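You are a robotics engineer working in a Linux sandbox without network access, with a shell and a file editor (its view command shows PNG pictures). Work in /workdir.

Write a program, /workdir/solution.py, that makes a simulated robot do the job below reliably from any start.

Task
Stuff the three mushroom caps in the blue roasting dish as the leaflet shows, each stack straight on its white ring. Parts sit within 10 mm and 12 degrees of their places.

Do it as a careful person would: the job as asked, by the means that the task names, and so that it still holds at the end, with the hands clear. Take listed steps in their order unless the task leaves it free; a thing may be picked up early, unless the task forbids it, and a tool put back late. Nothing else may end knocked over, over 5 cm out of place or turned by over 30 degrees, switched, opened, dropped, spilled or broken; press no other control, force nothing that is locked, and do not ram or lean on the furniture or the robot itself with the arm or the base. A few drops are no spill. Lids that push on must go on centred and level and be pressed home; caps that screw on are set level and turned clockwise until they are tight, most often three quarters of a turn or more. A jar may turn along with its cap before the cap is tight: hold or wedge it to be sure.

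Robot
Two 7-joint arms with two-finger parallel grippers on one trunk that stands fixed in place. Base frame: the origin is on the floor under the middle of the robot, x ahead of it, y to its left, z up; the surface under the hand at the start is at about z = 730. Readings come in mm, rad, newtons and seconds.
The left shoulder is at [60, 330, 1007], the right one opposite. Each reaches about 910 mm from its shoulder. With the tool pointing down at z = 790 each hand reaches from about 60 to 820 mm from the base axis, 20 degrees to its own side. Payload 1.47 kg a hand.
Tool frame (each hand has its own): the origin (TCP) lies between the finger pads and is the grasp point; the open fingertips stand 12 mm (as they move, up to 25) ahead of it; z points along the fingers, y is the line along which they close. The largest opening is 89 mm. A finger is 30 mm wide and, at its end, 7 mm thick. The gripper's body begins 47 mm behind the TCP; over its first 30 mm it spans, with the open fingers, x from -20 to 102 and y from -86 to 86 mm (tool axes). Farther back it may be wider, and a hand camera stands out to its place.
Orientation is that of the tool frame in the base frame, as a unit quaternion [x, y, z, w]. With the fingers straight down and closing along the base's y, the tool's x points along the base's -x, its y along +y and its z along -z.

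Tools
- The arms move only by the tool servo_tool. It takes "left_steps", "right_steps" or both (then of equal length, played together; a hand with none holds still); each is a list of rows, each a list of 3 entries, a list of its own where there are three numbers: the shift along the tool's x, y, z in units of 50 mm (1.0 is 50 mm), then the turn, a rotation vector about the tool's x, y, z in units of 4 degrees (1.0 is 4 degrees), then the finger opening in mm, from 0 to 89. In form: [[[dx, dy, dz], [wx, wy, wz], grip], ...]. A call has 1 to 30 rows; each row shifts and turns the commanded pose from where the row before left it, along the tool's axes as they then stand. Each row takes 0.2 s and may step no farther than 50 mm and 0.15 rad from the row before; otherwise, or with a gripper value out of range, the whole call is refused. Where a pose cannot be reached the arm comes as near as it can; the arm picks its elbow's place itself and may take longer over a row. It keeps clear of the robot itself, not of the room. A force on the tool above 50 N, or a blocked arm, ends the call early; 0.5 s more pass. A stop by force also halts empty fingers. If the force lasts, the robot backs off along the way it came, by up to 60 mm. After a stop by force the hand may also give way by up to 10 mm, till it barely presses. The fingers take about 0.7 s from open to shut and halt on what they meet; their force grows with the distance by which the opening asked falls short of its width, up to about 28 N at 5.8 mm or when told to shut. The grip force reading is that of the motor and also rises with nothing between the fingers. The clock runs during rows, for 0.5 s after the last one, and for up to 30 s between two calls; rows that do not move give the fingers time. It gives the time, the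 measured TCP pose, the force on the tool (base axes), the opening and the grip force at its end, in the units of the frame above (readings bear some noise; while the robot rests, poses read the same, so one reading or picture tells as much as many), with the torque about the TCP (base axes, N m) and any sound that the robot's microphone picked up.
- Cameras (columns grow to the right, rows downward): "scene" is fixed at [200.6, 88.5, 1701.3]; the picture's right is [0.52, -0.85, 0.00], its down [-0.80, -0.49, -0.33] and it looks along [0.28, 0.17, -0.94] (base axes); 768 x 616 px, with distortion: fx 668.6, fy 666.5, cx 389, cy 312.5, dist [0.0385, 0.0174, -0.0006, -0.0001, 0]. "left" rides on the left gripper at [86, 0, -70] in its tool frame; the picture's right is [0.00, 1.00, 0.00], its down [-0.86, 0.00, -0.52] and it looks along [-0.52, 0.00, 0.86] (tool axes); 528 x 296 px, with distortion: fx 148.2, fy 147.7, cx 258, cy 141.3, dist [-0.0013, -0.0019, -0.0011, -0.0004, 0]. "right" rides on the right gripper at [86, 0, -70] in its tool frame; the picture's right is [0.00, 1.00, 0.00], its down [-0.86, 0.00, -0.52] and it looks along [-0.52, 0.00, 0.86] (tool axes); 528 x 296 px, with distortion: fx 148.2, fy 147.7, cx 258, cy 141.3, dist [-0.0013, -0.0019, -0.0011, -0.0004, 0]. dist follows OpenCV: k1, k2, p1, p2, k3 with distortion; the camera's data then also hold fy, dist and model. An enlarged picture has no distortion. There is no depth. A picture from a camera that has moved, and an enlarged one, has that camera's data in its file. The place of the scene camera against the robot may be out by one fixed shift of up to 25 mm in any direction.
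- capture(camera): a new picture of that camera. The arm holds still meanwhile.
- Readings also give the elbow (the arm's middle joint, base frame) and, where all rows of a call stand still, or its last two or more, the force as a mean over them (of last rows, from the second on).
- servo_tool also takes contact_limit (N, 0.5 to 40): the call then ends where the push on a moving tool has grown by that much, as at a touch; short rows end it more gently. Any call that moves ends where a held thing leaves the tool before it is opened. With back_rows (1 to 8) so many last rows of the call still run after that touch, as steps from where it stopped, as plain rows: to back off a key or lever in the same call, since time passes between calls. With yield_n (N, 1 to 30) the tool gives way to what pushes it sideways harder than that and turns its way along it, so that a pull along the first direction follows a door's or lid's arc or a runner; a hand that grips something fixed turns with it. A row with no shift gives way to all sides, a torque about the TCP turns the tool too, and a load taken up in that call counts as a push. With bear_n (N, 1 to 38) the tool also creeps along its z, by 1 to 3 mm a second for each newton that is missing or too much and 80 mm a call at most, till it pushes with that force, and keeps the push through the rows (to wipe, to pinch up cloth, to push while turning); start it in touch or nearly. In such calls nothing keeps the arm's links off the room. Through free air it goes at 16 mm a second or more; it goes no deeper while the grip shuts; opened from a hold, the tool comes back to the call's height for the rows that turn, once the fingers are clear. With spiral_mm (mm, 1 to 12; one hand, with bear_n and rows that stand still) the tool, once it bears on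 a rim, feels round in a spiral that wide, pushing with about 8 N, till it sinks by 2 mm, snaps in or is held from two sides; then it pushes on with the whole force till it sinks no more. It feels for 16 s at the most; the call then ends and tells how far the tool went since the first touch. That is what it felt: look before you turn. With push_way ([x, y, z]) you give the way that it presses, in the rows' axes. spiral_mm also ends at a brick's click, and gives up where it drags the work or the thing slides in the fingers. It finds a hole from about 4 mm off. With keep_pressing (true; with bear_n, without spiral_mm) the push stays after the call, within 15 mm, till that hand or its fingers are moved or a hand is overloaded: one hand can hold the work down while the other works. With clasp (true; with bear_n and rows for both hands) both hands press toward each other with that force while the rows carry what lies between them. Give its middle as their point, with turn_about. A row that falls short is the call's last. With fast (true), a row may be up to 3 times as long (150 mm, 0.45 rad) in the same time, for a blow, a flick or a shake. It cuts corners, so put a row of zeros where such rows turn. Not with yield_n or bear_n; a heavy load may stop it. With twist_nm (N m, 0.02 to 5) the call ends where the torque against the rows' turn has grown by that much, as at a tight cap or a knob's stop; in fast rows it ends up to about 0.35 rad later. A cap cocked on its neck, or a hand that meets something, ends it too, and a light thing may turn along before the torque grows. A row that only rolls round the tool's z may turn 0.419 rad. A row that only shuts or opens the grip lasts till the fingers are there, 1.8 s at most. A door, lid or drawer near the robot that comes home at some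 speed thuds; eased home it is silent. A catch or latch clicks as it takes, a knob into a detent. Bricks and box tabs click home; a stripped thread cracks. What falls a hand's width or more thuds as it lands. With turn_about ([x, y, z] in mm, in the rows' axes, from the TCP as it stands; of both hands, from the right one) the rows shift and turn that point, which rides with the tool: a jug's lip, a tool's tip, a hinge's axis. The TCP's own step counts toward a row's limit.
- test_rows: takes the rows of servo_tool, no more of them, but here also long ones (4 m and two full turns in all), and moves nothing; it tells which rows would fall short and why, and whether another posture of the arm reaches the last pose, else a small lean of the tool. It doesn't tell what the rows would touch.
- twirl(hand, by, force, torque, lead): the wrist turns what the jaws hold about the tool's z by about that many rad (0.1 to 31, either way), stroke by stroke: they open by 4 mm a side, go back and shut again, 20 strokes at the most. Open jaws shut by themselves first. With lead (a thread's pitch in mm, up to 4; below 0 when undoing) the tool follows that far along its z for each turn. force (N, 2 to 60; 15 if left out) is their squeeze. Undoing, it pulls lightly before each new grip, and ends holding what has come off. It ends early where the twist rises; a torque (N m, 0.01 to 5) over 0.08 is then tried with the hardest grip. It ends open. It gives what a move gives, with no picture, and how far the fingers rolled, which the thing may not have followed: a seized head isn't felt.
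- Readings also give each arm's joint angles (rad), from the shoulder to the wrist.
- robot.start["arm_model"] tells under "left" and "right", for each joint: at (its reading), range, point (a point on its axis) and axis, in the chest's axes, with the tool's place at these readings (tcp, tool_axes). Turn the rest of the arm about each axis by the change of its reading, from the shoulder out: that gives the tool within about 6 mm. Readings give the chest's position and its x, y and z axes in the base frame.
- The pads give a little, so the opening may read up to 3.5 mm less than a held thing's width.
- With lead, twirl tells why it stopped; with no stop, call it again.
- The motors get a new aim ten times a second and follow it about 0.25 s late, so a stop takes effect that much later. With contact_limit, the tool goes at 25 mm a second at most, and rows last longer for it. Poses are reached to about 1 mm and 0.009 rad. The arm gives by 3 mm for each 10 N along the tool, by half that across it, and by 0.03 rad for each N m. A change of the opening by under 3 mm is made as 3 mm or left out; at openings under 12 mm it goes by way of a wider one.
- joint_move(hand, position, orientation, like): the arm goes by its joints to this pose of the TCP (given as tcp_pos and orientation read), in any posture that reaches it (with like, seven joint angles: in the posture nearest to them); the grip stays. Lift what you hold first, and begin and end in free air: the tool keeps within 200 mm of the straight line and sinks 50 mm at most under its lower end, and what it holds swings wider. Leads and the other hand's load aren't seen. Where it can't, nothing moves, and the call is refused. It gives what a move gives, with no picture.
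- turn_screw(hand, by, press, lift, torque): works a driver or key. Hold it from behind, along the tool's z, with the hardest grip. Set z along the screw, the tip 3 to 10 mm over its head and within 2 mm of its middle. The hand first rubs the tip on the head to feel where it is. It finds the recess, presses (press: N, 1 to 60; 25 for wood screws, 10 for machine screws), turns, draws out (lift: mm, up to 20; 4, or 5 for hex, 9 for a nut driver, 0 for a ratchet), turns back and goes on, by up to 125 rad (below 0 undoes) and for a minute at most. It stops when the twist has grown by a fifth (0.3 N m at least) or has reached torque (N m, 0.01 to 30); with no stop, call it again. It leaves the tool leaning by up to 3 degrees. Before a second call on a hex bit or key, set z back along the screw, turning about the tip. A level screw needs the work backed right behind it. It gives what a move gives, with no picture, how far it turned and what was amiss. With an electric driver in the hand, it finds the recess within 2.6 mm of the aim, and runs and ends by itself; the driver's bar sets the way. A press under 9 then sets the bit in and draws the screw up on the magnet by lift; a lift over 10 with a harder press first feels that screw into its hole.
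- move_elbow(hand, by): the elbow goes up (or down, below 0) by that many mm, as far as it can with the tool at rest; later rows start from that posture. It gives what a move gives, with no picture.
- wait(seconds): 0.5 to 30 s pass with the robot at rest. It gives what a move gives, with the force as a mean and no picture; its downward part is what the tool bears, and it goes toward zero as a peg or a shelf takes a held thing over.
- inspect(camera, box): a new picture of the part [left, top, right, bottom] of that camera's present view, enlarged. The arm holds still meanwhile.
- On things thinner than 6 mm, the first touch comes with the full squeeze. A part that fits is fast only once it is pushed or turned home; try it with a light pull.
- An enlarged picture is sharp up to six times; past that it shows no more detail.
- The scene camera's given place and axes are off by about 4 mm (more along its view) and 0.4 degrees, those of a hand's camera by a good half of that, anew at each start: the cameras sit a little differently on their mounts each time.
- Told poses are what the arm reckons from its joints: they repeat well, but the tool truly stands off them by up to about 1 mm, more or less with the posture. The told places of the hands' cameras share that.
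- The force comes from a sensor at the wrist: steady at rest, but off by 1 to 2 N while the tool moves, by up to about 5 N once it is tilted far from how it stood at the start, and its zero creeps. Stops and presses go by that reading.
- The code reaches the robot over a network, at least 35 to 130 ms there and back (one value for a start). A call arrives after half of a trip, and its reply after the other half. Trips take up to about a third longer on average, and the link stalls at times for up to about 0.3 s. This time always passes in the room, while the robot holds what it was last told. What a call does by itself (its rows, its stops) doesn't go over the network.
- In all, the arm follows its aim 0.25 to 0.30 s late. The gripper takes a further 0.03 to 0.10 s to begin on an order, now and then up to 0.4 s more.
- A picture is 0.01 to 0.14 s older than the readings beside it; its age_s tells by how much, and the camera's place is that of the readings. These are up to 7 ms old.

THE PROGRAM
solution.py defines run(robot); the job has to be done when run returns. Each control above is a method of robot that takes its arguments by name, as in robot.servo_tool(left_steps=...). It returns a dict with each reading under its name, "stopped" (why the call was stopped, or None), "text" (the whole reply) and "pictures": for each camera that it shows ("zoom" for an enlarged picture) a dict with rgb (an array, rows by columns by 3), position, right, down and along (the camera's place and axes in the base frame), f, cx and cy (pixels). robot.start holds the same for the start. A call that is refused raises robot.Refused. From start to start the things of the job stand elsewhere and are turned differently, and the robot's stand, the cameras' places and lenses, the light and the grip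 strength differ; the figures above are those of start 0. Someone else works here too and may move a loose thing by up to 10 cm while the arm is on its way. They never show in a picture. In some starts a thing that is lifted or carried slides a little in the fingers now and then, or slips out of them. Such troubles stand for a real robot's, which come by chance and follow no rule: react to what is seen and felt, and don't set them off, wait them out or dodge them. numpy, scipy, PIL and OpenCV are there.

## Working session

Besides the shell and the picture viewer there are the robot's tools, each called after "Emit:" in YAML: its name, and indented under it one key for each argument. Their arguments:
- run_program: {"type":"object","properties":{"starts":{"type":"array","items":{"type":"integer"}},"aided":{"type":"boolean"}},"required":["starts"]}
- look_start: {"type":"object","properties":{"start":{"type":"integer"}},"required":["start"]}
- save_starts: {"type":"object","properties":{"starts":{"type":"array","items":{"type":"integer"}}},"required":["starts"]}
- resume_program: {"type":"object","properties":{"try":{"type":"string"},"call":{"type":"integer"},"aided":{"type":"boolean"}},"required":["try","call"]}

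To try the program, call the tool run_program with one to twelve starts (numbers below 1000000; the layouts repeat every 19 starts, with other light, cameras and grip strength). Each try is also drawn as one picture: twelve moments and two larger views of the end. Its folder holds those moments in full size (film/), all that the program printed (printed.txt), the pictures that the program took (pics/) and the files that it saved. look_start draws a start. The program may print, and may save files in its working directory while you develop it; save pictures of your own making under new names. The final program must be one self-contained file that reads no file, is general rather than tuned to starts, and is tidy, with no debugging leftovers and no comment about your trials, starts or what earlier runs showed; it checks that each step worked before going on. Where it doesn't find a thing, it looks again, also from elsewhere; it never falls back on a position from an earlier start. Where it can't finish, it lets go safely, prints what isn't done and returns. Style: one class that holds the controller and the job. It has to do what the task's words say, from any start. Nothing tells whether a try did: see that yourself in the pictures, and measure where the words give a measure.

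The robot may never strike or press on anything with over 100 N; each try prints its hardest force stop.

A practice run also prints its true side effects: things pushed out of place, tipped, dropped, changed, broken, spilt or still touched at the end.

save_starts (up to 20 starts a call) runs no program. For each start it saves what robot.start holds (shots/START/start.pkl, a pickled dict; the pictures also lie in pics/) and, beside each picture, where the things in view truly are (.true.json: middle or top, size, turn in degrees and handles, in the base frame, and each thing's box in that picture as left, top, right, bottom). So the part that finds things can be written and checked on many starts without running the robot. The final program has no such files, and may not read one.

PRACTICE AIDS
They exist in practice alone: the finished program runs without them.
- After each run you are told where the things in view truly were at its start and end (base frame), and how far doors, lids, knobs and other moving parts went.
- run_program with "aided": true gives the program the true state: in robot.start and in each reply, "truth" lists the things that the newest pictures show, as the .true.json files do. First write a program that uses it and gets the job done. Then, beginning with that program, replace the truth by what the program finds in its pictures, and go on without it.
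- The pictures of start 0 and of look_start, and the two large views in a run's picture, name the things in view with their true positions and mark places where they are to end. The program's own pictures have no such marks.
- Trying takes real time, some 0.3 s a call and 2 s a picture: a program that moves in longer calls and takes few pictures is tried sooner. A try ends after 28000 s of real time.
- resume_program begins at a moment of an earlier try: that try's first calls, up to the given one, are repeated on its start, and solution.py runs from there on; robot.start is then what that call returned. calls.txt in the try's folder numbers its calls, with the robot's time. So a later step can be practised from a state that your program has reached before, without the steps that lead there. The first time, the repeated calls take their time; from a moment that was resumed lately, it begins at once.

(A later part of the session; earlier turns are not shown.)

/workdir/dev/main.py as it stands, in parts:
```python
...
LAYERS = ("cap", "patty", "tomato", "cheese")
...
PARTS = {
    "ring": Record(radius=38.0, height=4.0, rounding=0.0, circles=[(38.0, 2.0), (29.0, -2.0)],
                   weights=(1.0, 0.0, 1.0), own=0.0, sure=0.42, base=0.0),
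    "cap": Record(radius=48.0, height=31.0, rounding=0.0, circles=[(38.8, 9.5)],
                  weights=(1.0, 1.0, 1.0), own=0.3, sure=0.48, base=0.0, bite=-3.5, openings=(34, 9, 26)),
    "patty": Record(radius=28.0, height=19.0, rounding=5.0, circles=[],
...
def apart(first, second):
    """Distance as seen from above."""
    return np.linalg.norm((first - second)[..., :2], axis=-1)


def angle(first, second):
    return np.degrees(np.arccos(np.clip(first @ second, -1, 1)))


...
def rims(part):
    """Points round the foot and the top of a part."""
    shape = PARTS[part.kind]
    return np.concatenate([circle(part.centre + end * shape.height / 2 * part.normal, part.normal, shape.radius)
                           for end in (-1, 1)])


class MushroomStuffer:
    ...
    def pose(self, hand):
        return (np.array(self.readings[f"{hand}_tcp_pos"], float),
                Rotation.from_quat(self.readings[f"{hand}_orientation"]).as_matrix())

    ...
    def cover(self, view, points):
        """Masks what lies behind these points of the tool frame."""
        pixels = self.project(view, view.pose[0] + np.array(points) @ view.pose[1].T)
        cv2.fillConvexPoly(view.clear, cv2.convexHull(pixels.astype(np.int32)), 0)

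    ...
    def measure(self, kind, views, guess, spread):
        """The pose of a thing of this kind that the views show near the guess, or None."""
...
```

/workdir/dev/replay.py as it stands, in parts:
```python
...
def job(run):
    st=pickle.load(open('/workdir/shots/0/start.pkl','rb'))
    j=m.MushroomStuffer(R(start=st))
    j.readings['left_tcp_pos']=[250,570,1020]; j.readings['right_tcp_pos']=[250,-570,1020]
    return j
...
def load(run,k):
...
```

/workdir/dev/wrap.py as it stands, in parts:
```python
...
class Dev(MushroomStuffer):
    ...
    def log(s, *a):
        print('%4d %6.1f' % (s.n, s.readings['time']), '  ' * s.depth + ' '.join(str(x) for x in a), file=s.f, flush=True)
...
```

```bash
cd /workdir/runs/031_start247; awk '$1>=320 && $1<=342' log.txt | cut -c1-230; awk '$1>=318 && $1<=360' moves.txt | grep -v "^test" | cut -c1-150;  awk '$1>=634 && $1<=700' log.txt | cut -c1-200; python - <<'E'
import pickle,numpy as np
F=pickle.load(open('fits.pkl','rb')); last=None
for f in F:
    T=[t for t in f['truth'] or [] if t['name'] in('mushroom cap','lamb patty','roasting dish') and abs(t['centre'][0]-634)<25 and abs(t['centre'][1]-100)<25]
    s=[(t['name'][:4],t['centre'],t['tilt']) for t in T]
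    if s and s!=last: print(f['n'],f['who'],s); last=s
E
```

```text
 320  351.3     fit check_hold patty 1 q 0.73 [546.7 -79.  785.3] tilt 6 from guess [-0.7  1.4 -3.5] err [-0.3  1.  -2.7] tt 1 
 320  351.3   < pick ('left', 'cost 2.0', array([-0.,  0., 18.]), array([ 0.,  0., -1.]), 'yaw 90') cpu 0.6 
 320  351.3   > deliver 
 323  355.0     fit seat_shift cap 1 q 0.80 [636.1 102.3 750.5] tilt 0 from guess [1.  0.4 0. ] err [ 2.1 -2.7  0.5] tt 0 
 324  355.0     fit check_hold patty 1 q 0.72 [522.3 105.  783.5] tilt 4 from guess [-1.9 -0.7 -1.9] err [-0.7 -2.  -2.5] tt 1 
 332  365.4   < deliver True cpu 0.3 
 332  365.4   > read_seat (array([634.3, 104.7, 737. ]), ['cap'], True)
 342  370.8     fit read_seat patty 3 q 0.64 [637.5  95.1 761. ] tilt 18 from guess [ 2.5 -6.8  2.5] err [ 1.5 -0.9  1. ] tt 14 
 342  370.8   < read_seat True cpu 0.5 
 342  370.8 < stack_one True cpu 3.5 
318 349.2 wait left 0 [547.4 -81.4 766.3] yaw 90 lean 0 F [-0.2, -0.1, 0.8] w 55 55.7 1.1 elb [257.0, 179.0, 1170.8] J [ 0.6  0.8  0.1  1.4 -0.1  0.9 
319 351.3 servo_tool left 7 [547.5 -80.4 806.9] yaw 90 lean 0 F [0.1, 0.1, -0.7] w 55 55.7 1.1 elb [250.1, 188.0, 1187.0] J [ 0.6  0.7  0.1  1.4 -0.1 
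320 351.3 inspect left 0 [547.5 -80.4 806.9] yaw 90 lean 0 F [0.1, 0.1, -0.7] w 55 55.7 1.1 elb [250.1, 188.0, 1187.0] J [ 0.6  0.7  0.1  1.4 -0.1  1.
322 355.0 servo_tool left 13 [523.1 106.5 804.4] yaw 180 lean 0 F [-0.2, -0.1, -0.7] w 55 55.7 0.9 elb [188.8, 240.9, 1260.1] J [ 0.7  0.4 -0.2  2.1  
323 355.0 capture left 0 [523.1 106.5 804.4] yaw 180 lean 0 F [-0.2, -0.1, -0.7] w 55 55.7 0.9 elb [188.8, 240.9, 1260.1] J [ 0.7  0.4 -0.2  2.1  0.1 
324 355.0 inspect left 0 [523.1 106.5 804.4] yaw 180 lean 0 F [-0.2, -0.1, -0.7] w 55 55.7 0.9 elb [188.8, 240.9, 1260.1] J [ 0.7  0.4 -0.2  2.1  0.1 
326 357.6 servo_tool left 7 [635.5 103.5 804.2] yaw 180 lean 0 F [0.2, 0.1, -0.5] w 55 55.7 0.7 elb [260.1, 221.9, 1199.0] J [ 0.5  0.7 -0.2  1.6  0.2
327 358.7 servo_tool left 2 [635.  104.2 793.6] yaw 180 lean 0 F [0.0, -0.2, -0.6] w 55 55.7 0.5 elb [261.9, 221.0, 1196.1] J [ 0.5  0.7 -0.2  1.6  0.
328 360.6 servo_tool left 6 [634.9 103.2 783.8] yaw 180 lean 0 F [-0.3, 0.1, -0.2] w 55 55.7 1.1 elb [263.0, 215.0, 1190.8] J [ 0.6  0.7 -0.2  1.6  0.
329 361.6 servo_tool left 1 [635.  103.2 784. ] yaw 180 lean 0 F [-0.2, 0.4, -0.3] w 61 60.8 0.0 elb [263.0, 215.0, 1190.8] J [ 0.6  0.7 -0.2  1.6  0.
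330 362.8 wait left 0 [635.  103.1 784.1] yaw 180 lean 0 F [-0.1, 0.7, 0.1] w 61 60.8 0.1 elb [263.0, 215.0, 1190.8] J [ 0.6  0.7 -0.2  1.6  0.2  0.9 
331 364.4 servo_tool left 4 [635.  103.2 798.2] yaw 180 lean 0 F [0.0, 0.0, -1.3] w 61 60.5 0.1 elb [258.9, 217.0, 1197.1] J [ 0.6  0.7 -0.2  1.6  0.2
332 365.4 servo_tool left 2 [634.7 103.4 826.3] yaw 180 lean 0 F [-0.2, 0.0, -1.0] w 61 60.5 0.1 elb [252.1, 221.2, 1207.0] J [ 0.6  0.7 -0.3  1.5  0.
333 366.6 servo_tool left 1 [634.8 103.3 826.4] yaw 180 lean 0 F [-0.3, -0.1, -0.3] w 89 88.5 0.1 elb [252.1, 221.2, 1207.0] J [ 0.6  0.7 -0.3  1.5  0
335 367.9 servo_tool left 3 [616.5 190.6 845.7] yaw 180 lean 0 F [-0.2, -0.4, -0.1] w 89 88.5 0.1 elb [228.0, 257.1, 1241.0] J [ 0.5  0.5 -0.3  1.8  0
336 367.9 inspect left 0 [616.5 190.6 845.7] yaw 180 lean 0 F [-0.2, -0.4, -0.1] w 89 88.5 0.1 elb [228.0, 257.1, 1241.0] J [ 0.5  0.5 -0.3  1.8  0.2 
338 369.4 servo_tool left 2 [615.9 101.7 845.1] yaw 180 lean 0 F [-0.1, -0.5, -0.4] w 89 88.5 0.0 elb [235.0, 228.1, 1225.1] J [ 0.6  0.6 -0.2  1.6  0
339 369.4 inspect left 0 [615.9 101.7 845.1] yaw 180 lean 0 F [-0.1, -0.5, -0.4] w 89 88.5 0.0 elb [235.0, 228.1, 1225.1] J [ 0.6  0.6 -0.2  1.6  0.2 
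341 370.8 servo_tool left 3 [616.3  12.7 846.6] yaw 180 lean 0 F [0.0, 0.3, -0.1] w 89 88.5 0.1 elb [248.1, 196.0, 1195.0] J [ 0.7  0.7 -0.2  1.4  0.2
342 370.8 inspect left 0 [616.3  12.7 846.6] yaw 180 lean 0 F [0.0, 0.3, -0.1] w 89 88.5 0.1 elb [248.1, 196.0, 1195.0] J [ 0.7  0.7 -0.2  1.4  0.2  1
344 372.3 servo_tool left 1 [617.9   4.8 848.1] yaw 180 lean 0 F [0.0, 0.1, -0.1] w 89 88.5 0.1 elb [249.9, 194.1, 1192.0] J [ 0.7  0.7 -0.2  1.4  0.2
345 372.3 inspect left 0 [617.9   4.8 848.1] yaw 180 lean 0 F [0.0, 0.1, -0.1] w 89 88.5 0.1 elb [249.9, 194.1, 1192.0] J [ 0.7  0.7 -0.2  1.4  0.2  1
347 373.9 servo_tool left 3 [618.   95.  849.1] yaw 180 lean 0 F [0.2, 0.4, 0.0] w 89 88.5 0.1 elb [235.1, 224.0, 1223.1] J [ 0.6  0.6 -0.3  1.6  0.2 
348 373.9 inspect left 0 [618.   95.  849.1] yaw 180 lean 0 F [0.2, 0.4, 0.0] w 89 88.5 0.1 elb [235.1, 224.0, 1223.1] J [ 0.6  0.6 -0.3  1.6  0.2  1.
350 375.2 servo_tool left 2 [618.3 183.8 847.4] yaw 180 lean 0 F [-0.1, -0.4, 0.0] w 89 88.5 0.1 elb [228.9, 253.9, 1240.0] J [ 0.5  0.5 -0.3  1.7  0.
351 375.2 inspect left 0 [618.3 183.8 847.4] yaw 180 lean 0 F [-0.1, -0.4, 0.0] w 89 88.5 0.1 elb [228.9, 253.9, 1240.0] J [ 0.5  0.5 -0.3  1.7  0.2  
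352 378.6 servo_tool left 1 [618.8 184.5 847.8] yaw 180 lean 0 F [0.1, 0.0, -0.2] w 16 16.5 0.0 elb [228.9, 253.9, 1240.0] J [ 0.5  0.5 -0.3  1.7  0.2
354 379.9 servo_tool left 3 [638.4  95.3 825.4] yaw 180 lean 0 F [0.0, 0.1, -0.2] w 16 16.5 0.0 elb [255.9, 220.1, 1202.1] J [ 0.6  0.7 -0.2  1.5  0.2
355 381.3 servo_tool left 3 [636.9  95.3 808.2] yaw 180 lean 0 F [-0.4, 0.2, 0.0] w 16 16.5 0.1 elb [260.1, 218.0, 1197.1] J [ 0.6  0.7 -0.2  1.5  0.2
356 383.7 servo_tool left 11 [637.8  95.4 798.5] yaw 180 lean 0 F [-0.2, 0.5, 0.1] w 16 16.5 0.1 elb [262.0, 217.0, 1193.8] J [ 0.6  0.7 -0.2  1.5  0.
357 386.1 servo_tool left 9 [635.4 103.1 796. ] yaw 180 lean 0 F [0.5, -0.8, 2.5] w 16 16.5 0.1 elb [262.0, 220.1, 1195.9] J [ 0.6  0.7 -0.2  1.6  0.2
358 388.0 servo_tool left 6 [635.1 104.  837.4] yaw 180 lean 0 F [0.1, 0.0, 0.0] w 16 16.5 0.2 elb [250.0, 224.9, 1210.0] J [ 0.6  0.6 -0.2  1.5  0.2 
359 389.5 servo_tool left 1 [635.2 103.9 836.9] yaw 180 lean 0 F [0.0, 0.2, -0.2] w 89 88.8 0.1 elb [251.0, 225.0, 1210.1] J [ 0.6  0.6 -0.2  1.5  0.2
 634  659.1     fit read_seat patty 3 q 0.63 [635.8 101.4 760.8] tilt 14 from guess [ 0.8 -1.6  2.3] err [ 0.8 -1.6  0.8] tt 7 
 634  659.1   < read_seat True cpu 0.5 
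 634  659.1 < mend True cpu 0.6 
 634  659.1 > stack_one tomato [464.  133.  745.7] -> [634.2 105.9 738.1]
 643  664.5   fit locate tomato 3 q 1.06 [471.6 131.6 736.5] tilt 1 from guess [ 7.6 -1.4 -9.2] err [ 2.6 -1.4  0.5] tt 0 
 643  664.5   > pick 
 647  669.2     fit pick tomato 1 q 1.08 [471.3 131.7 736.4] tilt 0 from guess [-0.3  0.2 -0. ] err [ 2.3 -1.3  0.4] tt 0 
 654  678.7     jaws 48 47.9 force 1.15
 656  680.7     fit check_hold tomato 1 q 1.13 [466.2 130.9 771.8] tilt 6 from guess [-5.1 -1.  -6.6] err [-2.8 -1.1 -6.2] tt 1 
 656  680.7   < pick ('left', 'cost 0.3', array([-0. ,  0. , 19.2]), array([ 0.,  0., -1.]), 'yaw 180') cpu 0.6 
 656  680.7   > deliver 
 659  682.3     fit seat_shift patty 1 q 0.70 [637.2 101.6 758.5] tilt 0 from guess [1.4 0.2 0. ] err [ 2.2 -1.4 -1.5] tt 7 
 660  682.3     fit check_hold tomato 1 q 1.12 [518.6 108.1 786.8] tilt 9 from guess [-6.8  0.6 -7.4] err [-3.4 -0.9 -7.2] tt 1 
 664  688.1     STOP left stopped in row 6 (left hand): the held thing left the tool; the commanded pose is now the measured one [636.6 104.1 795.7]
 669  693.8   < deliver True cpu 0.4 
 669  693.8   > read_seat (array([634.2, 105.9, 738.1]), ['cap', 'patty'], True)
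 679  700.0     fit read_seat tomato 3 q 0.89 [635.1 103.4 775.4] tilt 9 from guess [ 0.2 -0.2  1.4] err [ 2.1 -1.6  0.4] tt 7 
 679  700.0   < read_seat True cpu 0.5 
 679  700.0 < stack_one True cpu 3.3 
 679  700.0 > survey 
104 read_seat [('mush', [634.0, 105.0, 750.0], 0)]
342 read_seat [('lamb', [636.0, 96.0, 760.0], 14), ('mush', [637.0, 84.0, 755.0], 14)]
368 read_seat [('lamb', [636.0, 97.0, 760.0], 13), ('mush', [637.0, 85.0, 755.0], 13)]
394 read_seat [('lamb', [636.0, 98.0, 760.0], 12), ('mush', [636.0, 86.0, 755.0], 12)]
420 read_seat [('lamb', [636.0, 99.0, 760.0], 11), ('mush', [636.0, 87.0, 754.0], 11)]
634 read_seat [('lamb', [635.0, 103.0, 760.0], 7), ('mush', [635.0, 91.0, 753.0], 7)]
679 read_seat [('lamb', [634.0, 103.0, 760.0], 7), ('mush', [634.0, 91.0, 753.0], 7)]
```

```bash
cd /workdir/dev; cat > capmove.py <<'E'
import pickle,glob,sys,re,numpy as np
np.set_printoptions(precision=1,suppress=True,linewidth=200)
rows=[]
for run in sorted(sum([glob.glob('/workdir/runs/'+p) for p in sys.argv[1:]],[])):
    try: F=pickle.load(open(run+'/fits.pkl','rb'))
    except Exception: continue
    M={}
    for l in open(run+'/moves.txt'):
        if l[0].isdigit(): M[int(l.split()[0])]=l
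    for i,f in enumerate(F):
        if f['who']=='seat_shift' and f['kind']=='cap':
            nxt=[g for g in F[i+1:i+6] if g['who']=='read_seat' and g['kind']=='patty']
            if not nxt: continue
            def cap(g): 
                T=[t for t in g['truth'] or [] if t['name']=='mushroom cap']
                return min(T,key=lambda t:np.linalg.norm(np.array(t['centre'])-f['centre'])) if T else None
            a,b=cap(f),cap(nxt[0])
            if not a or not b: continue
            k=[n for n in range(f['n'],nxt[0]['n']) if n in M and ' w 61 ' in M[n]]
            if not k: continue
            def g(n):
                l=M[n]; p=np.array(re.search(r'\[(.*?)\]',l).group(1).split(),float); Fz=eval(re.search(r'F (\[.*?\])',l).group(1)); return p,Fz[2],float(re.search(r' w \d+ ([\d.]+)',l).group(1)),int(re.search(r'lean (\d+)',l).group(1)),int(re.search(r'yaw (-?\d+)',l).group(1))
            p,_,_,lean,yaw=g(k[0]); d=np.array(b['centre'])-a['centre']
            off=p[:2]-a['centre'][:2]; y=np.array([-np.sin(np.radians(yaw)),np.cos(np.radians(yaw))])
            rows.append((np.linalg.norm(d[:2]),run[-12:],k[0],d,a['tilt'],b['tilt'],lean,p[2],off@y,[g(n)[1] for n in k[:5]],[g(n)[2] for n in k[:5]]))
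print(len(rows),np.histogram([r[0] for r in rows],[0,.5,1.5,2.5,3.5,5,10,50])[0])
for r in sorted(rows,key=lambda r:-r[0])[:16]: print('%.1f %s n%d d%s tilt %s>%s lean %d z %.1f offy %.1f Fz %s w %s'%r)
L=[r for r in rows if r[6]==0]
print('level: offy',np.percentile([abs(r[8]) for r in L],[50,90,100]),'z',np.percentile([r[7] for r in L],[0,10,50,90,100]),'dFz',np.percentile([r[9][2]-r[9][1] for r in L],[0,5,50,95,100]))
E
python capmove.py '02[01578]_*' '031_*'; cd ../runs/031_start247; python - <<'E'
import pickle,cv2,numpy as np
F=pickle.load(open('fits.pkl','rb'))
ims=[]
for n in (104,342,634):
    f=[f for f in F if f['n']==n][0]
    ims.append(np.hstack([cv2.resize(cv2.imdecode(v['jpg'],1),(480,300)) for v in f['views']]))
cv2.imwrite('/workdir/dev/t247.png',np.vstack(ims)[:,:,::-1])
E
```

```text
157 [115  40   0   0   0   1   1]
21.2 031_start247 n329 d[  3. -21.   5.] tilt 0>14 lean 0 z 784.0 offy 1.8 Fz [-0.3, 0.1, -1.3, -1.0] w [60.8, 60.8, 60.5, 60.5]
5.1 025_start222 n479 d[-1.  5.  1.] tilt 0>2 lean 0 z 783.5 offy -0.2 Fz [-0.4, -0.4, -1.5, -1.4] w [60.5, 60.5, 60.5, 60.5]
1.4 025_start223 n475 d[-1. -1.  0.] tilt 0>0 lean 0 z 785.0 offy 0.2 Fz [0.6, 0.8, 0.3, -0.2] w [60.7, 60.7, 61.1, 61.1]
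1.4 031_start253 n287 d[1. 1. 1.] tilt 0>0 lean 1 z 785.2 offy -1.1 Fz [1.4, 1.4, -0.3, -0.2] w [61.2, 61.2, 61.2, 61.2]
1.0 020_start116 n249 d[ 0. -1.  0.] tilt 0>0 lean 0 z 785.5 offy 1.4 Fz [0.0, 0.2, -0.3, -0.2, 0.0] w [60.8, 60.8, 61.1, 60.8, 61.1]
1.0 020_start116 n357 d[-1.  0. -1.] tilt 0>0 lean 0 z 785.4 offy 0.2 Fz [-0.1, 0.0, -0.3, -0.6] w [61.1, 61.1, 61.1, 61.1]
1.0 020_start117 n392 d[-1.  0.  1.] tilt 0>0 lean 0 z 784.5 offy 0.7 Fz [0.5, 0.2, -0.1, 0.1, 0.3] w [60.5, 60.5, 60.5, 60.5, 60.5]
1.0 020_start120 n235 d[1. 0. 0.] tilt 0>0 lean 0 z 785.3 offy 0.2 Fz [1.1, 1.4, -0.1, 0.0] w [61.1, 61.1, 61.1, 61.1]
1.0 020_start120 n335 d[0. 1. 0.] tilt 0>0 lean 30 z 789.3 offy 0.4 Fz [0.5, 0.5, 0.4, 0.1, 0.1] w [61.1, 61.1, 61.1, 61.1, 61.1]
1.0 020_start121 n235 d[-1.  0. -1.] tilt 0>0 lean 0 z 784.7 offy -0.1 Fz [0.1, 0.3, -0.3, -0.7] w [61.2, 61.2, 61.2, 61.2]
1.0 020_start125 n231 d[ 0. -1.  0.] tilt 0>0 lean 0 z 784.7 offy 1.5 Fz [1.3, 1.2, -0.2, 0.1] w [61.2, 61.2, 61.2, 61.2]
1.0 020_start127 n235 d[1. 0. 0.] tilt 0>0 lean 0 z 785.5 offy -0.4 Fz [0.1, 0.2, -0.1, -0.2] w [60.7, 60.7, 60.7, 60.7]
1.0 020_start131 n354 d[ 0. -1.  0.] tilt 1>1 lean 0 z 784.2 offy 1.3 Fz [0.9, 1.0, 0.6, 0.8, 0.7] w [60.9, 60.9, 61.2, 61.2, 61.2]
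1.0 021_start129 n328 d[ 0.  1. -1.] tilt 0>0 lean 0 z 784.9 offy -0.6 Fz [1.1, 1.2, -0.1, -0.2] w [61.2, 61.2, 61.2, 61.2]
1.0 021_start129 n371 d[ 0. -1.  0.] tilt 0>0 lean 0 z 784.2 offy 1.3 Fz [0.4, 0.5, 0.1, 0.1, 0.4] w [60.8, 60.8, 61.2, 61.2, 61.2]
1.0 021_start130 n231 d[0. 1. 0.] tilt 0>0 lean 0 z 785.0 offy 0.5 Fz [0.5, 3.1, 0.0, 0.0] w [60.8, 61.3, 61.3, 61.3]
level: offy [  0.5   1.4 107.5] z [783.5 784.6 785.1 785.5 786.1] dFz [-3.1 -1.5 -0.5  0.   0.8]
```

View /workdir/dev/t247.png

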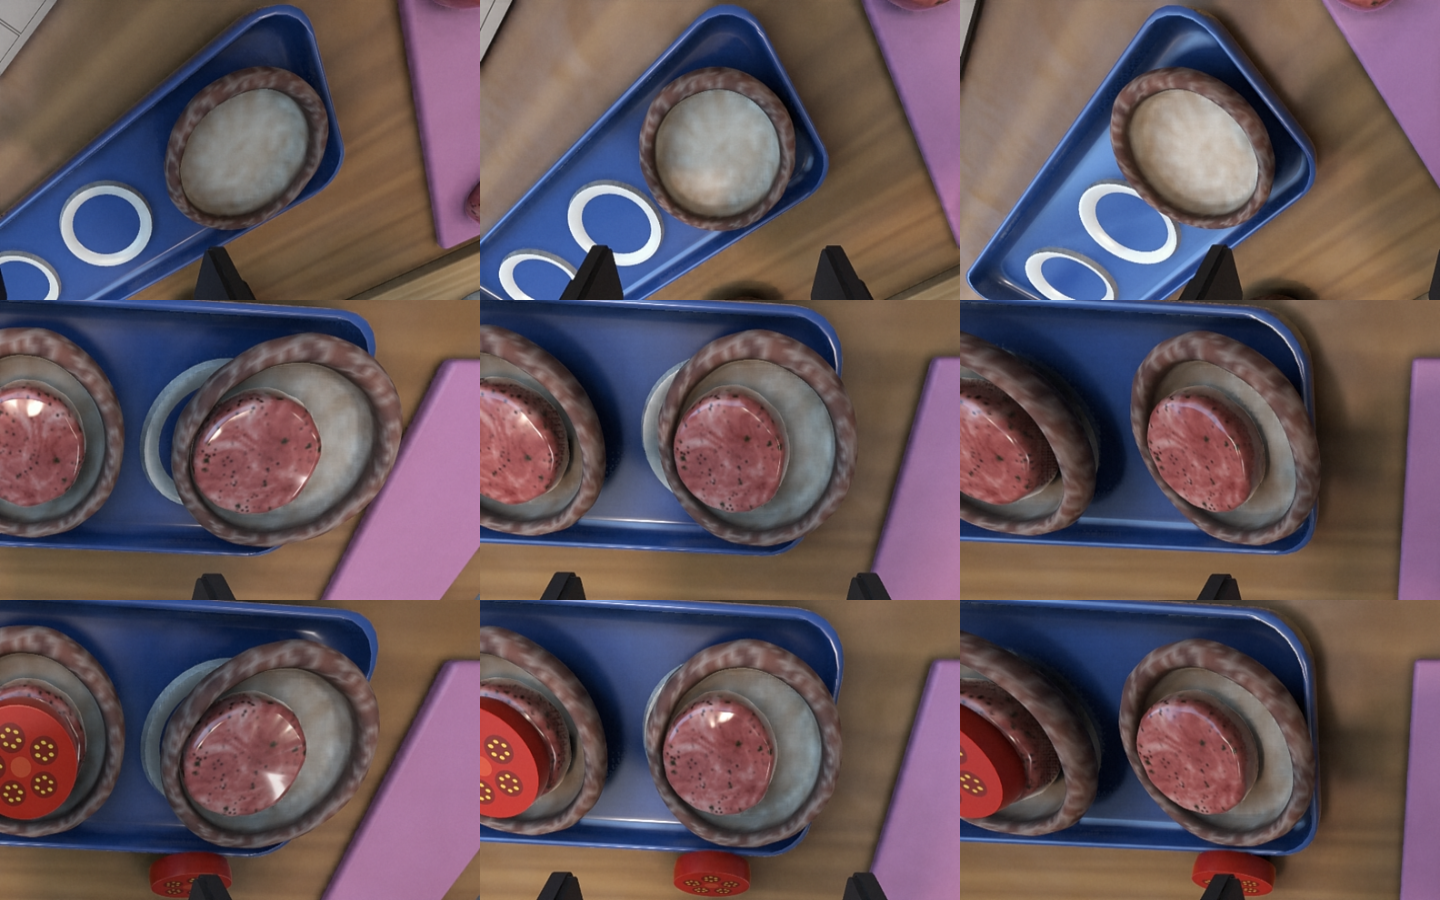

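```bash
cd /workdir/dev; cat > capfit.py <<'E'
from replay import *
from multiprocessing import Pool
def views_of(f):
    out=[]
    for v in f['views']:
        rgb=cv2.imdecode(v['jpg'],1); w=R(**{k:x for k,x in v.items() if k not in('jpg','clear')}); w.rgb=rgb
        w.clear=np.unpackbits(v['clear'])[:rgb.shape[0]*rgb.shape[1]].reshape(rgb.shape[:2]).astype(np.float32)
        r,g,b=np.log(rgb.astype(np.float32)+10).transpose(2,0,1); w.tone=np.dstack([(r+g+b)/3,r+b-2*g,r-b]); out.append(w)
    return out
def one(run):
    j=job(run); out=[]; seen=set()
    for f in pickle.load(open(run+'/fits.pkl','rb')):
        if f['who']!='read_seat' or f['kind'] in('cap','ring') or not f['result'].sure or f['n'] in seen: continue
        T=[t for t in f['truth'] or [] if t['name']=='mushroom cap' and np.hypot(*(np.array(t['centre'])-f['centre'])[:2])<40]
        if not T: continue
        seen.add(f['n']); t=T[0]
        g=np.r_[f['centre'][:2],750.5]
        c=j.measure('cap',views_of(f),g,(5,5,2,.05,.05))
        out.append((run[-12:],f['n'],f['kind'],None if c is None else (c.quality,c.centre-t['centre'],m.angle(c.normal,m.UP),t['tilt'],m.apart(c.centre,g))))
    return out
if __name__=='__main__':
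    with Pool(2) as p: rows=sum(p.map(one,sorted(glob.glob('/workdir/runs/031_*'))),[])
    for kind in('patty','tomato','cheese'):
        A=[r for r in rows if r[2]==kind]; B=[r[3] for r in A if r[3]]
        print(kind,len(A),'none',len(A)-len(B),'q',np.round(np.percentile([b[0] for b in B],[0,10,50,100]),2).tolist(),'err',np.percentile([np.hypot(*b[1][:2]) for b in B],[50,90,100]),'dz',np.percentile([b[1][2] for b in B],[0,50,100]))
    for r in rows:
        if r[3] is None or r[3][4]>4 or np.hypot(*r[3][1][:2])>4: print(r[:3],r[3] and 'q %.2f err %s tilt %.0f/%s off %.1f'%r[3])
E
OMP_NUM_THREADS=1 python capfit.py
```

```text
patty 46 none 0 q [0.49, 0.51, 0.54, 0.66] err [ 3.5 11.2 13.1] dz [-5.   1.1 11.3]
tomato 41 none 0 q [0.5, 0.55, 0.59, 0.66] err [ 8.7 10.9 13.5] dz [-1.5  9.1 16.2]
cheese 72 none 0 q [0.48, 0.51, 0.56, 0.64] err [ 9.5 15.3 25.2] dz [ 1.9  9.2 19.4]
('031_start247', 236, 'patty') q 0.53 err [  2.3 -12.9   6.8] tilt 13/0 off 10.4
('031_start247', 290, 'patty') q 0.52 err [11.   1.5  5.3] tilt 14/1 off 9.1
('031_start247', 342, 'patty') q 0.61 err [ 2.3 -1.8  0. ] tilt 15/14 off 20.2
('031_start247', 368, 'patty') q 0.61 err [ 2.9 -2.   1.7] tilt 12/13 off 19.5
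('031_start247', 394, 'patty') q 0.62 err [ 2.8 -2.1  0.4] tilt 13/12 off 18.4
('031_start247', 420, 'patty') q 0.62 err [ 2.2 -2.2  1.1] tilt 10/11 off 17.4
('031_start247', 464, 'tomato') q 0.55 err [7.1 7.2 9.2] tilt 16/1 off 11.1
('031_start247', 545, 'patty') q 0.59 err [ 1.4 -2.3  0.6] tilt 10/11 off 17.4
('031_start247', 563, 'patty') q 0.53 err [  2.3 -12.5   7. ] tilt 14/0 off 10.0
('031_start247', 608, 'patty') q 0.63 err [ 2.5 -1.5  1.2] tilt 10/11 off 17.9
('031_start247', 634, 'patty') q 0.62 err [ 1.9 -2.   0.3] tilt 7/7 off 14.1
('031_start247', 679, 'tomato') q 0.61 err [ 1.7  0.5 10. ] tilt 11/7 off 12.1
('031_start247', 752, 'tomato') q 0.59 err [10.9 -7.9 14.9] tilt 24/0 off 11.6
('031_start247', 800, 'cheese') q 0.57 err [ 2.5  0.9 12. ] tilt 14/7 off 12.9
('031_start247', 844, 'cheese') q 0.51 err [-12.6   0.6   6.9] tilt 2/0 off 13.2
('031_start247', 896, 'cheese') q 0.58 err [  4.4 -12.2  12.6] tilt 19/0 off 9.9
('031_start247', 905, 'cheese') q 0.49 err [-13.4  21.4   6.1] tilt 18/7 off 16.0
('031_start247', 914, 'cheese') q 0.51 err [6.9 5.7 7.5] tilt 14/0 off 9.0
('031_start248', 243, 'patty') q 0.51 err [-9.4 -5.  11.3] tilt 19/0 off 10.5
('031_start248', 431, 'tomato') q 0.58 err [ 2.  -8.8  8.8] tilt 18/0 off 8.7
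('031_start248', 572, 'cheese') q 0.55 err [ 3.7 -9.1  8.5] tilt 18/0 off 8.9
('031_start248', 620, 'cheese') q 0.58 err [-8.4 -7.1 12.5] tilt 24/0 off 10.5
('031_start248', 629, 'cheese') q 0.56 err [-9.7 -5.5 12. ] tilt 23/0 off 10.2
('031_start248', 642, 'cheese') q 0.54 err [-13.3   7.6   7.7] tilt 21/0 off 13.9
('031_start248', 651, 'cheese') q 0.56 err [ 2.7 -9.1  9. ] tilt 18/0 off 8.7
('031_start249', 267, 'patty') q 0.53 err [ 0.9 -9.   6.4] tilt 15/0 off 9.9
('031_start249', 402, 'patty') q 0.52 err [-2.4 -9.1  3.3] tilt 12/0 off 10.5
('031_start249', 455, 'patty') q 0.49 err [-3.1 -9.8  1. ] tilt 16/0 off 10.9
('031_start249', 551, 'tomato') q 0.61 err [ 8.4 -5.3 13.1] tilt 23/0 off 11.7
('031_start249', 595, 'tomato') q 0.61 err [ 6.3 -6.8 14.9] tilt 22/0 off 9.7
('031_start249', 643, 'cheese') q 0.52 err [-14.7  -0.1   7.9] tilt 6/0 off 13.9
('031_start249', 690, 'cheese') q 0.63 err [ 2.7 -8.4 16.5] tilt 22/0 off 10.6
('031_start249', 742, 'cheese') q 0.52 err [-4.7 -8.3  8.9] tilt 16/0 off 8.3
('031_start249', 755, 'cheese') q 0.55 err [-15.1  -9.6   8. ] tilt 15/0 off 18.5
('031_start249', 777, 'cheese') q 0.64 err [ 5.9 -7.4 14.9] tilt 22/0 off 9.2
('031_start250', 249, 'patty') q 0.52 err [-7.6 -8.2  1.7] tilt 11/0 off 10.6
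('031_start250', 354, 'patty') q 0.53 err [-6.9 -8.9  5. ] tilt 18/0 off 10.3
('031_start250', 398, 'tomato') q 0.59 err [ 8.5 -5.7 13.9] tilt 16/0 off 10.7
('031_start250', 486, 'tomato') q 0.57 err [8.9 5.9 9.3] tilt 18/0 off 10.0
('031_start250', 551, 'cheese') q 0.57 err [-7.4 -9.1 16.2] tilt 27/0 off 13.2
('031_start250', 595, 'cheese') q 0.56 err [-12.2   8.    7.8] tilt 21/0 off 13.9
('031_start250', 686, 'cheese') q 0.57 err [-0.5 -9.4 19.4] tilt 23/0 off 10.8
('031_start250', 695, 'cheese') q 0.52 err [ -1.8 -10.1  11.8] tilt 16/0 off 11.1
('031_start250', 704, 'cheese') q 0.59 err [-7.8 -7.3 16. ] tilt 19/0 off 10.7
('031_start251', 273, 'patty') q 0.55 err [ 9.2 -1.9 11. ] tilt 24/0 off 10.0
('031_start251', 325, 'patty') q 0.51 err [ -4.1 -10.4   2.6] tilt 12/0 off 10.2
('031_start251', 378, 'patty') q 0.53 err [ -2.9 -10.5   6.8] tilt 11/1 off 10.4
('031_start251', 422, 'tomato') q 0.58 err [ 3.9 -8.5 10. ] tilt 18/0 off 10.7
('031_start251', 466, 'tomato') q 0.57 err [-4.  -9.6  9.1] tilt 17/0 off 10.1
('031_start251', 719, 'cheese') q 0.56 err [ 2.9 -8.9 14.1] tilt 20/0 off 10.9
('031_start252', 265, 'patty') q 0.52 err [-4.2 -8.7  2.3] tilt 15/0 off 10.2
('031_start252', 362, 'patty') q 0.50 err [-6.4 -8.6 -0.3] tilt 14/0 off 10.5
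('031_start252', 450, 'tomato') q 0.60 err [ 7.9 -5.2  9.4] tilt 19/0 off 10.5
('031_start252', 497, 'tomato') q 0.54 err [-8.7  0.6  7.8] tilt 18/0 off 7.5
('031_start252', 544, 'cheese') q 0.57 err [-8.5 -4.8  9.7] tilt 15/0 off 10.2
('031_start252', 588, 'cheese') q 0.55 err [-4.8 -9.   8.9] tilt 21/0 off 9.3
('031_start252', 654, 'cheese') q 0.60 err [-0.3 10.1 17. ] tilt 22/0 off 9.1
('031_start252', 667, 'cheese') q 0.58 err [-5.4  9.1 10.4] tilt 13/0 off 11.3
('031_start253', 623, 'tomato') q 0.50 err [-6.6 -3.7 12.9] tilt 17/0 off 7.4
('031_start253', 836, 'cheese') q 0.51 err [9.1 6.7 9.8] tilt 15/0 off 10.9
('031_start254', 297, 'patty') q 0.54 err [ 4.9 -9.4  6.1] tilt 16/0 off 10.3
('031_start254', 355, 'patty') q 0.51 err [-3.  -1.8 -5. ] tilt 4/0 off 4.7
('031_start254', 489, 'tomato') q 0.59 err [ 6.1 -7.1 10.3] tilt 16/0 off 11.5
('031_start254', 589, 'cheese') q 0.56 err [-12.3  12.8   9.5] tilt 13/0 off 17.6
('031_start254', 640, 'cheese') q 0.53 err [-5.4 -7.5  6.7] tilt 11/0 off 11.4
('031_start254', 649, 'cheese') q 0.55 err [-2.9 -8.  16.7] tilt 21/0 off 11.0
('031_start254', 658, 'cheese') q 0.53 err [-12.1   7.    9.6] tilt 23/0 off 13.7
('031_start254', 667, 'cheese') q 0.56 err [-12.2  12.4   8.7] tilt 14/0 off 17.4
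('031_start255', 375, 'patty') q 0.54 err [  0.5 -12.2   7.2] tilt 16/0 off 10.4
('031_start255', 429, 'patty') q 0.54 err [ 9.2 -5.8  7.4] tilt 22/0 off 9.8
('031_start255', 474, 'tomato') q 0.57 err [10.2 -3.   9.4] tilt 18/0 off 10.5
('031_start255', 562, 'tomato') q 0.57 err [  0.5 -11.7  10.4] tilt 16/0 off 10.8
('031_start255', 610, 'cheese') q 0.60 err [  3.5 -12.5  18.5] tilt 26/0 off 10.7
('031_start255', 666, 'cheese') q 0.56 err [ -1.6 -11.4  15.8] tilt 24/0 off 10.2
('031_start255', 714, 'cheese') q 0.52 err [-8.1 -6.6  6. ] tilt 16/0 off 8.3
('031_start255', 736, 'cheese') q 0.48 err [-13.1   3.9   8.7] tilt 9/0 off 13.0
('031_start255', 745, 'cheese') q 0.56 err [-13.9   7.8   8.6] tilt 18/0 off 17.7
('031_start256', 359, 'patty') q 0.53 err [-9.1 -3.5  1.7] tilt 8/0 off 9.7
('031_start256', 453, 'tomato') q 0.56 err [-8.1 -3.5 10.1] tilt 17/0 off 9.2
('031_start256', 500, 'tomato') q 0.52 err [-1.  -6.1 16.2] tilt 12/0 off 6.5
('031_start256', 544, 'cheese') q 0.49 err [-4.6 -5.9 11.1] tilt 16/0 off 8.1
('031_start256', 592, 'cheese') q 0.54 err [-8.1 -3.7 13. ] tilt 16/0 off 8.7
('031_start256', 644, 'cheese') q 0.58 err [-14.2   2.6   6.4] tilt 21/0 off 14.2
('031_start256', 657, 'cheese') q 0.55 err [-10.9  -4.2  12.1] tilt 27/0 off 10.8
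('031_start256', 670, 'cheese') q 0.58 err [  2.1 -10.7   9.3] tilt 17/0 off 9.5
('031_start256', 679, 'cheese') q 0.54 err [-8.2 -3.6 12.1] tilt 16/0 off 8.8
('031_start259', 356, 'patty') q 0.53 err [ -1.4 -11.1   6.4] tilt 15/0 off 12.5
('031_start259', 400, 'tomato') q 0.57 err [  3.4 -10.1  10.2] tilt 16/0 off 11.1
('031_start259', 444, 'tomato') q 0.60 err [ 7.4 -8.8 13.5] tilt 19/0 off 10.7
('031_start259', 488, 'tomato') q 0.58 err [ 8.8  6.8 10.7] tilt 18/0 off 10.5
('031_start259', 645, 'cheese') q 0.60 err [  4.4 -11.2  18.9] tilt 23/0 off 12.7
('031_start259', 663, 'cheese') q 0.54 err [-11.6  12.1   9.1] tilt 17/0 off 18.6
('031_start262', 284, 'patty') q 0.54 err [6.7 6.9 6.9] tilt 14/0 off 9.0
('031_start262', 333, 'patty') q 0.51 err [-6.5 -9.4  3. ] tilt 12/0 off 11.9
('031_start262', 388, 'patty') q 0.53 err [ 9.2 -1.6  5.8] tilt 16/0 off 10.3
('031_start262', 432, 'tomato') q 0.54 err [ 4.6  9.1 10.1] tilt 14/0 off 10.1
('031_start262', 476, 'tomato') q 0.60 err [  1.  -10.9  11. ] tilt 19/0 off 10.7
('031_start262', 520, 'tomato') q 0.60 err [ 9.1 -2.4  7.6] tilt 20/0 off 10.4
('031_start262', 620, 'cheese') q 0.58 err [ 9.8 -0.5  9.3] tilt 19/0 off 9.2
('031_start262', 672, 'cheese') q 0.51 err [-15.5   0.7   7.8] tilt 0/0 off 14.4
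('031_start262', 698, 'cheese') q 0.52 err [-3.7 -8.7 11.5] tilt 19/0 off 8.3
('031_start262', 707, 'cheese') q 0.54 err [-2.5 -9.3 10.8] tilt 17/0 off 9.2
```

```bash
cd /workdir/dev; cat > capfit2.py <<'E'
from capfit import *
def one(run):
    j=job(run); out=[]; seen=set()
    for f in pickle.load(open(run+'/fits.pkl','rb')):
        if f['who']!='read_seat' or f['kind'] in('cap','ring') or not f['result'].sure or f['n'] in seen: continue
        T=[t for t in f['truth'] or [] if t['name']=='mushroom cap' and np.hypot(*(np.array(t['centre'])-f['centre'])[:2])<40]
        if not T: continue
        seen.add(f['n']); t=T[0]
        g=np.r_[f['centre'][:2],750.5]; V=views_of(f); top=f['result']
        parts=[top]+[R(kind=k,centre=np.r_[g[:2],735+m.PARTS[k].base+m.PARTS[k].height/2],normal=m.UP) for k in m.LAYERS[1:m.LAYERS.index(top.kind)]]
        for v in V:
            for p in parts: j.cover(v,(p.centre+(m.rims(p)-p.centre)*1.12-v.pose[0])@v.pose[1])
        c=j.measure('cap',V,g,(5,5,1,.03,.03))
        out.append((run[-12:],f['n'],f['kind'],None if c is None else (c.quality,c.centre-t['centre'],m.angle(c.normal,m.UP),t['tilt'],m.apart(c.centre,g))))
    return out
if __name__=='__main__':
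    with Pool(2) as p: rows=sum(p.map(one,sorted(glob.glob('/workdir/runs/031_*'))),[])
    for kind in('patty','tomato','cheese'):
        A=[r for r in rows if r[2]==kind]; B=[r[3] for r in A if r[3]]
        print(kind,len(A),'none',len(A)-len(B),'q',np.round(np.percentile([b[0] for b in B],[0,10,50,100]),2).tolist(),'err',np.percentile([np.hypot(*b[1][:2]) for b in B],[50,90,100]),'dz',np.percentile([b[1][2] for b in B],[0,50,100]))
    for r in [r for r in rows if r[3] and (r[3][4]>4.5 or np.hypot(*r[3][1][:2])>4.5)][:25]: print(r[:3],r[3] and 'q %.2f err %s tilt %.0f/%s off %.1f'%r[3])
E
OMP_NUM_THREADS=1 python capfit2.py
```

```text
patty 46 none 0 q [0.52, 0.55, 0.57, 0.69] err [ 9.6 11.4 19.9] dz [-12.8   7.2  16.2]
tomato 41 none 0 q [0.54, 0.55, 0.58, 0.71] err [10.2 11.8 13.3] dz [-0.5  9.7 15.5]
cheese 72 none 0 q [0.52, 0.55, 0.58, 0.69] err [10.1 11.9 17.1] dz [-1.7  7.5 20.8]
('031_start247', 290, 'patty') q 0.54 err [ 3.2 -3.9 13.3] tilt 15/1 off 2.5
('031_start247', 342, 'patty') q 0.53 err [ 19.6  -3.5 -12.8] tilt 22/14 off 30.4
('031_start247', 368, 'patty') q 0.53 err [17.2 -3.8 -6.5] tilt 15/13 off 28.3
('031_start247', 394, 'patty') q 0.52 err [14.3 -6.  -5.3] tilt 8/12 off 26.7
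('031_start247', 420, 'patty') q 0.58 err [ 1.9 -3.7 -1.8] tilt 13/11 off 18.8
('031_start247', 464, 'tomato') q 0.55 err [12.2 -2.9  9.4] tilt 20/1 off 11.8
('031_start247', 545, 'patty') q 0.65 err [ 1.3 -2.5 -0.3] tilt 10/11 off 17.6
('031_start247', 554, 'tomato') q 0.59 err [11.9 -5.1 15.4] tilt 21/1 off 12.0
('031_start247', 563, 'patty') q 0.55 err [10.5 -7.7 13.1] tilt 14/0 off 10.3
('031_start247', 608, 'patty') q 0.69 err [ 2.  -2.   0.2] tilt 12/11 off 18.3
('031_start247', 634, 'patty') q 0.68 err [ 1.8 -2.2 -0.3] tilt 8/7 off 14.3
('031_start247', 679, 'tomato') q 0.55 err [13.  -0.2 13.2] tilt 24/7 off 17.6
('031_start247', 752, 'tomato') q 0.62 err [10.9 -7.6 15.4] tilt 21/0 off 11.4
('031_start247', 800, 'cheese') q 0.53 err [12.8 -2.   9.3] tilt 22/7 off 19.8
('031_start247', 844, 'cheese') q 0.57 err [11.8 -4.7  5.9] tilt 20/0 off 11.9
('031_start247', 896, 'cheese') q 0.57 err [11.9 -0.3  9.9] tilt 16/0 off 10.4
('031_start247', 905, 'cheese') q 0.67 err [ 2.2 -2.6  1. ] tilt 7/7 off 16.4
('031_start247', 914, 'cheese') q 0.56 err [11.3 -4.5  5.7] tilt 17/0 off 11.4
('031_start247', 923, 'cheese') q 0.59 err [11.3 -5.9  7.2] tilt 23/0 off 10.1
('031_start248', 243, 'patty') q 0.55 err [ 4.1 -7.5  7.2] tilt 9/0 off 8.6
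('031_start248', 291, 'patty') q 0.56 err [9.7 5.9 7. ] tilt 17/0 off 11.0
('031_start248', 343, 'patty') q 0.56 err [10.6  1.   5.6] tilt 15/0 off 9.6
('031_start248', 387, 'tomato') q 0.59 err [ 5.9 -7.4 10.8] tilt 21/0 off 12.6
('031_start248', 431, 'tomato') q 0.57 err [ 9.1 -2.4 14. ] tilt 19/0 off 8.2
('031_start248', 476, 'tomato') q 0.54 err [-6.8 -6.1  6.1] tilt 13/0 off 8.6
```

```bash
cd /workdir/dev; cat > capfit3.py <<'E'
from capfit import *
VAR={'A':([(48.,9.5)],(1,1,1)),'B':([(38.8,9.5),(48.,9.5)],(1,1,1)),'C':([(38.8,9.5),(48.5,9.5)],(.5,.5,1.5))}
for k,(c,w) in VAR.items(): m.PARTS[k]=R(radius=48.,height=31.,rounding=0,circles=c,weights=w,own=0.,sure=.3)
def one(run):
    j=job(run); out=[]; seen=set()
    for f in pickle.load(open(run+'/fits.pkl','rb')):
        if f['who']!='read_seat' or f['kind'] in('cap','ring') or not f['result'].sure or f['n'] in seen: continue
        T=[t for t in f['truth'] or [] if t['name']=='mushroom cap' and np.hypot(*(np.array(t['centre'])-f['centre'])[:2])<40]
        if not T: continue
        seen.add(f['n']); t=T[0]
        g=np.r_[f['centre'][:2],750.5]; V=views_of(f)
        for k in VAR:
            c=j.measure(k,V,g,(5,5,1,.03,.03))
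            out.append((run[-12:],f['n'],f['kind'],None if c is None else (c.quality,c.centre-t['centre'],m.angle(c.normal,m.UP),t['tilt'],m.apart(c.centre,g)),k))
    return out
if __name__=='__main__':
    with Pool(2) as p: rows=sum(p.map(one,sorted(glob.glob('/workdir/runs/031_*'))),[])
    pickle.dump(rows,open('capfit3.pkl','wb'))
    for k in VAR:
      for kind in('patty','tomato','cheese'):
        A=[r for r in rows if r[2]==kind and r[4]==k]; B=[r[3] for r in A if r[3]]
        print(k,kind,len(A),'none',len(A)-len(B),'q',np.round(np.percentile([b[0] for b in B],[0,10,50,100]),2).tolist(),'err',np.percentile([np.hypot(*b[1][:2]) for b in B],[50,90,100]),'dz',np.percentile([b[1][2] for b in B],[0,50,100]),'bad',sum(np.hypot(*b[1][:2])>5 for b in B))
E
OMP_NUM_THREADS=1 python capfit3.py
```

```text
A patty 46 none 0 q [0.58, 0.6, 0.67, 0.7] err [2.  3.9 4.3] dz [0.4 2.6 3.9] bad 0
A tomato 41 none 0 q [0.54, 0.65, 0.67, 0.71] err [2.  3.6 4.4] dz [-8.4  2.6  3.8] bad 0
A cheese 72 none 0 q [0.53, 0.64, 0.67, 0.7] err [1.7 3.1 4.4] dz [-5.3  3.   4.2] bad 0
B patty 46 none 0 q [0.45, 0.46, 0.55, 0.58] err [ 2.5  9.5 11.2] dz [-3.6  2.6 14.6] bad 7
B tomato 41 none 0 q [0.47, 0.56, 0.58, 0.61] err [2.  3.8 9.4] dz [0.5 2.6 5.9] bad 1
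B cheese 72 none 0 q [0.38, 0.46, 0.54, 0.59] err [ 2.7 10.6 31. ] dz [-0.7  3.6 11.4] bad 27
C patty 46 none 0 q [0.41, 0.43, 0.52, 0.54] err [ 1.8 10.4 12.4] dz [-0.6  1.4  9.3] bad 6
C tomato 41 none 0 q [0.43, 0.51, 0.55, 0.58] err [ 1.6  3.7 11.7] dz [0.4 1.4 8.4] bad 3
C cheese 72 none 0 q [0.36, 0.42, 0.45, 0.56] err [ 9.6 12.9 31. ] dz [-0.3  4.9 17.3] bad 43
```

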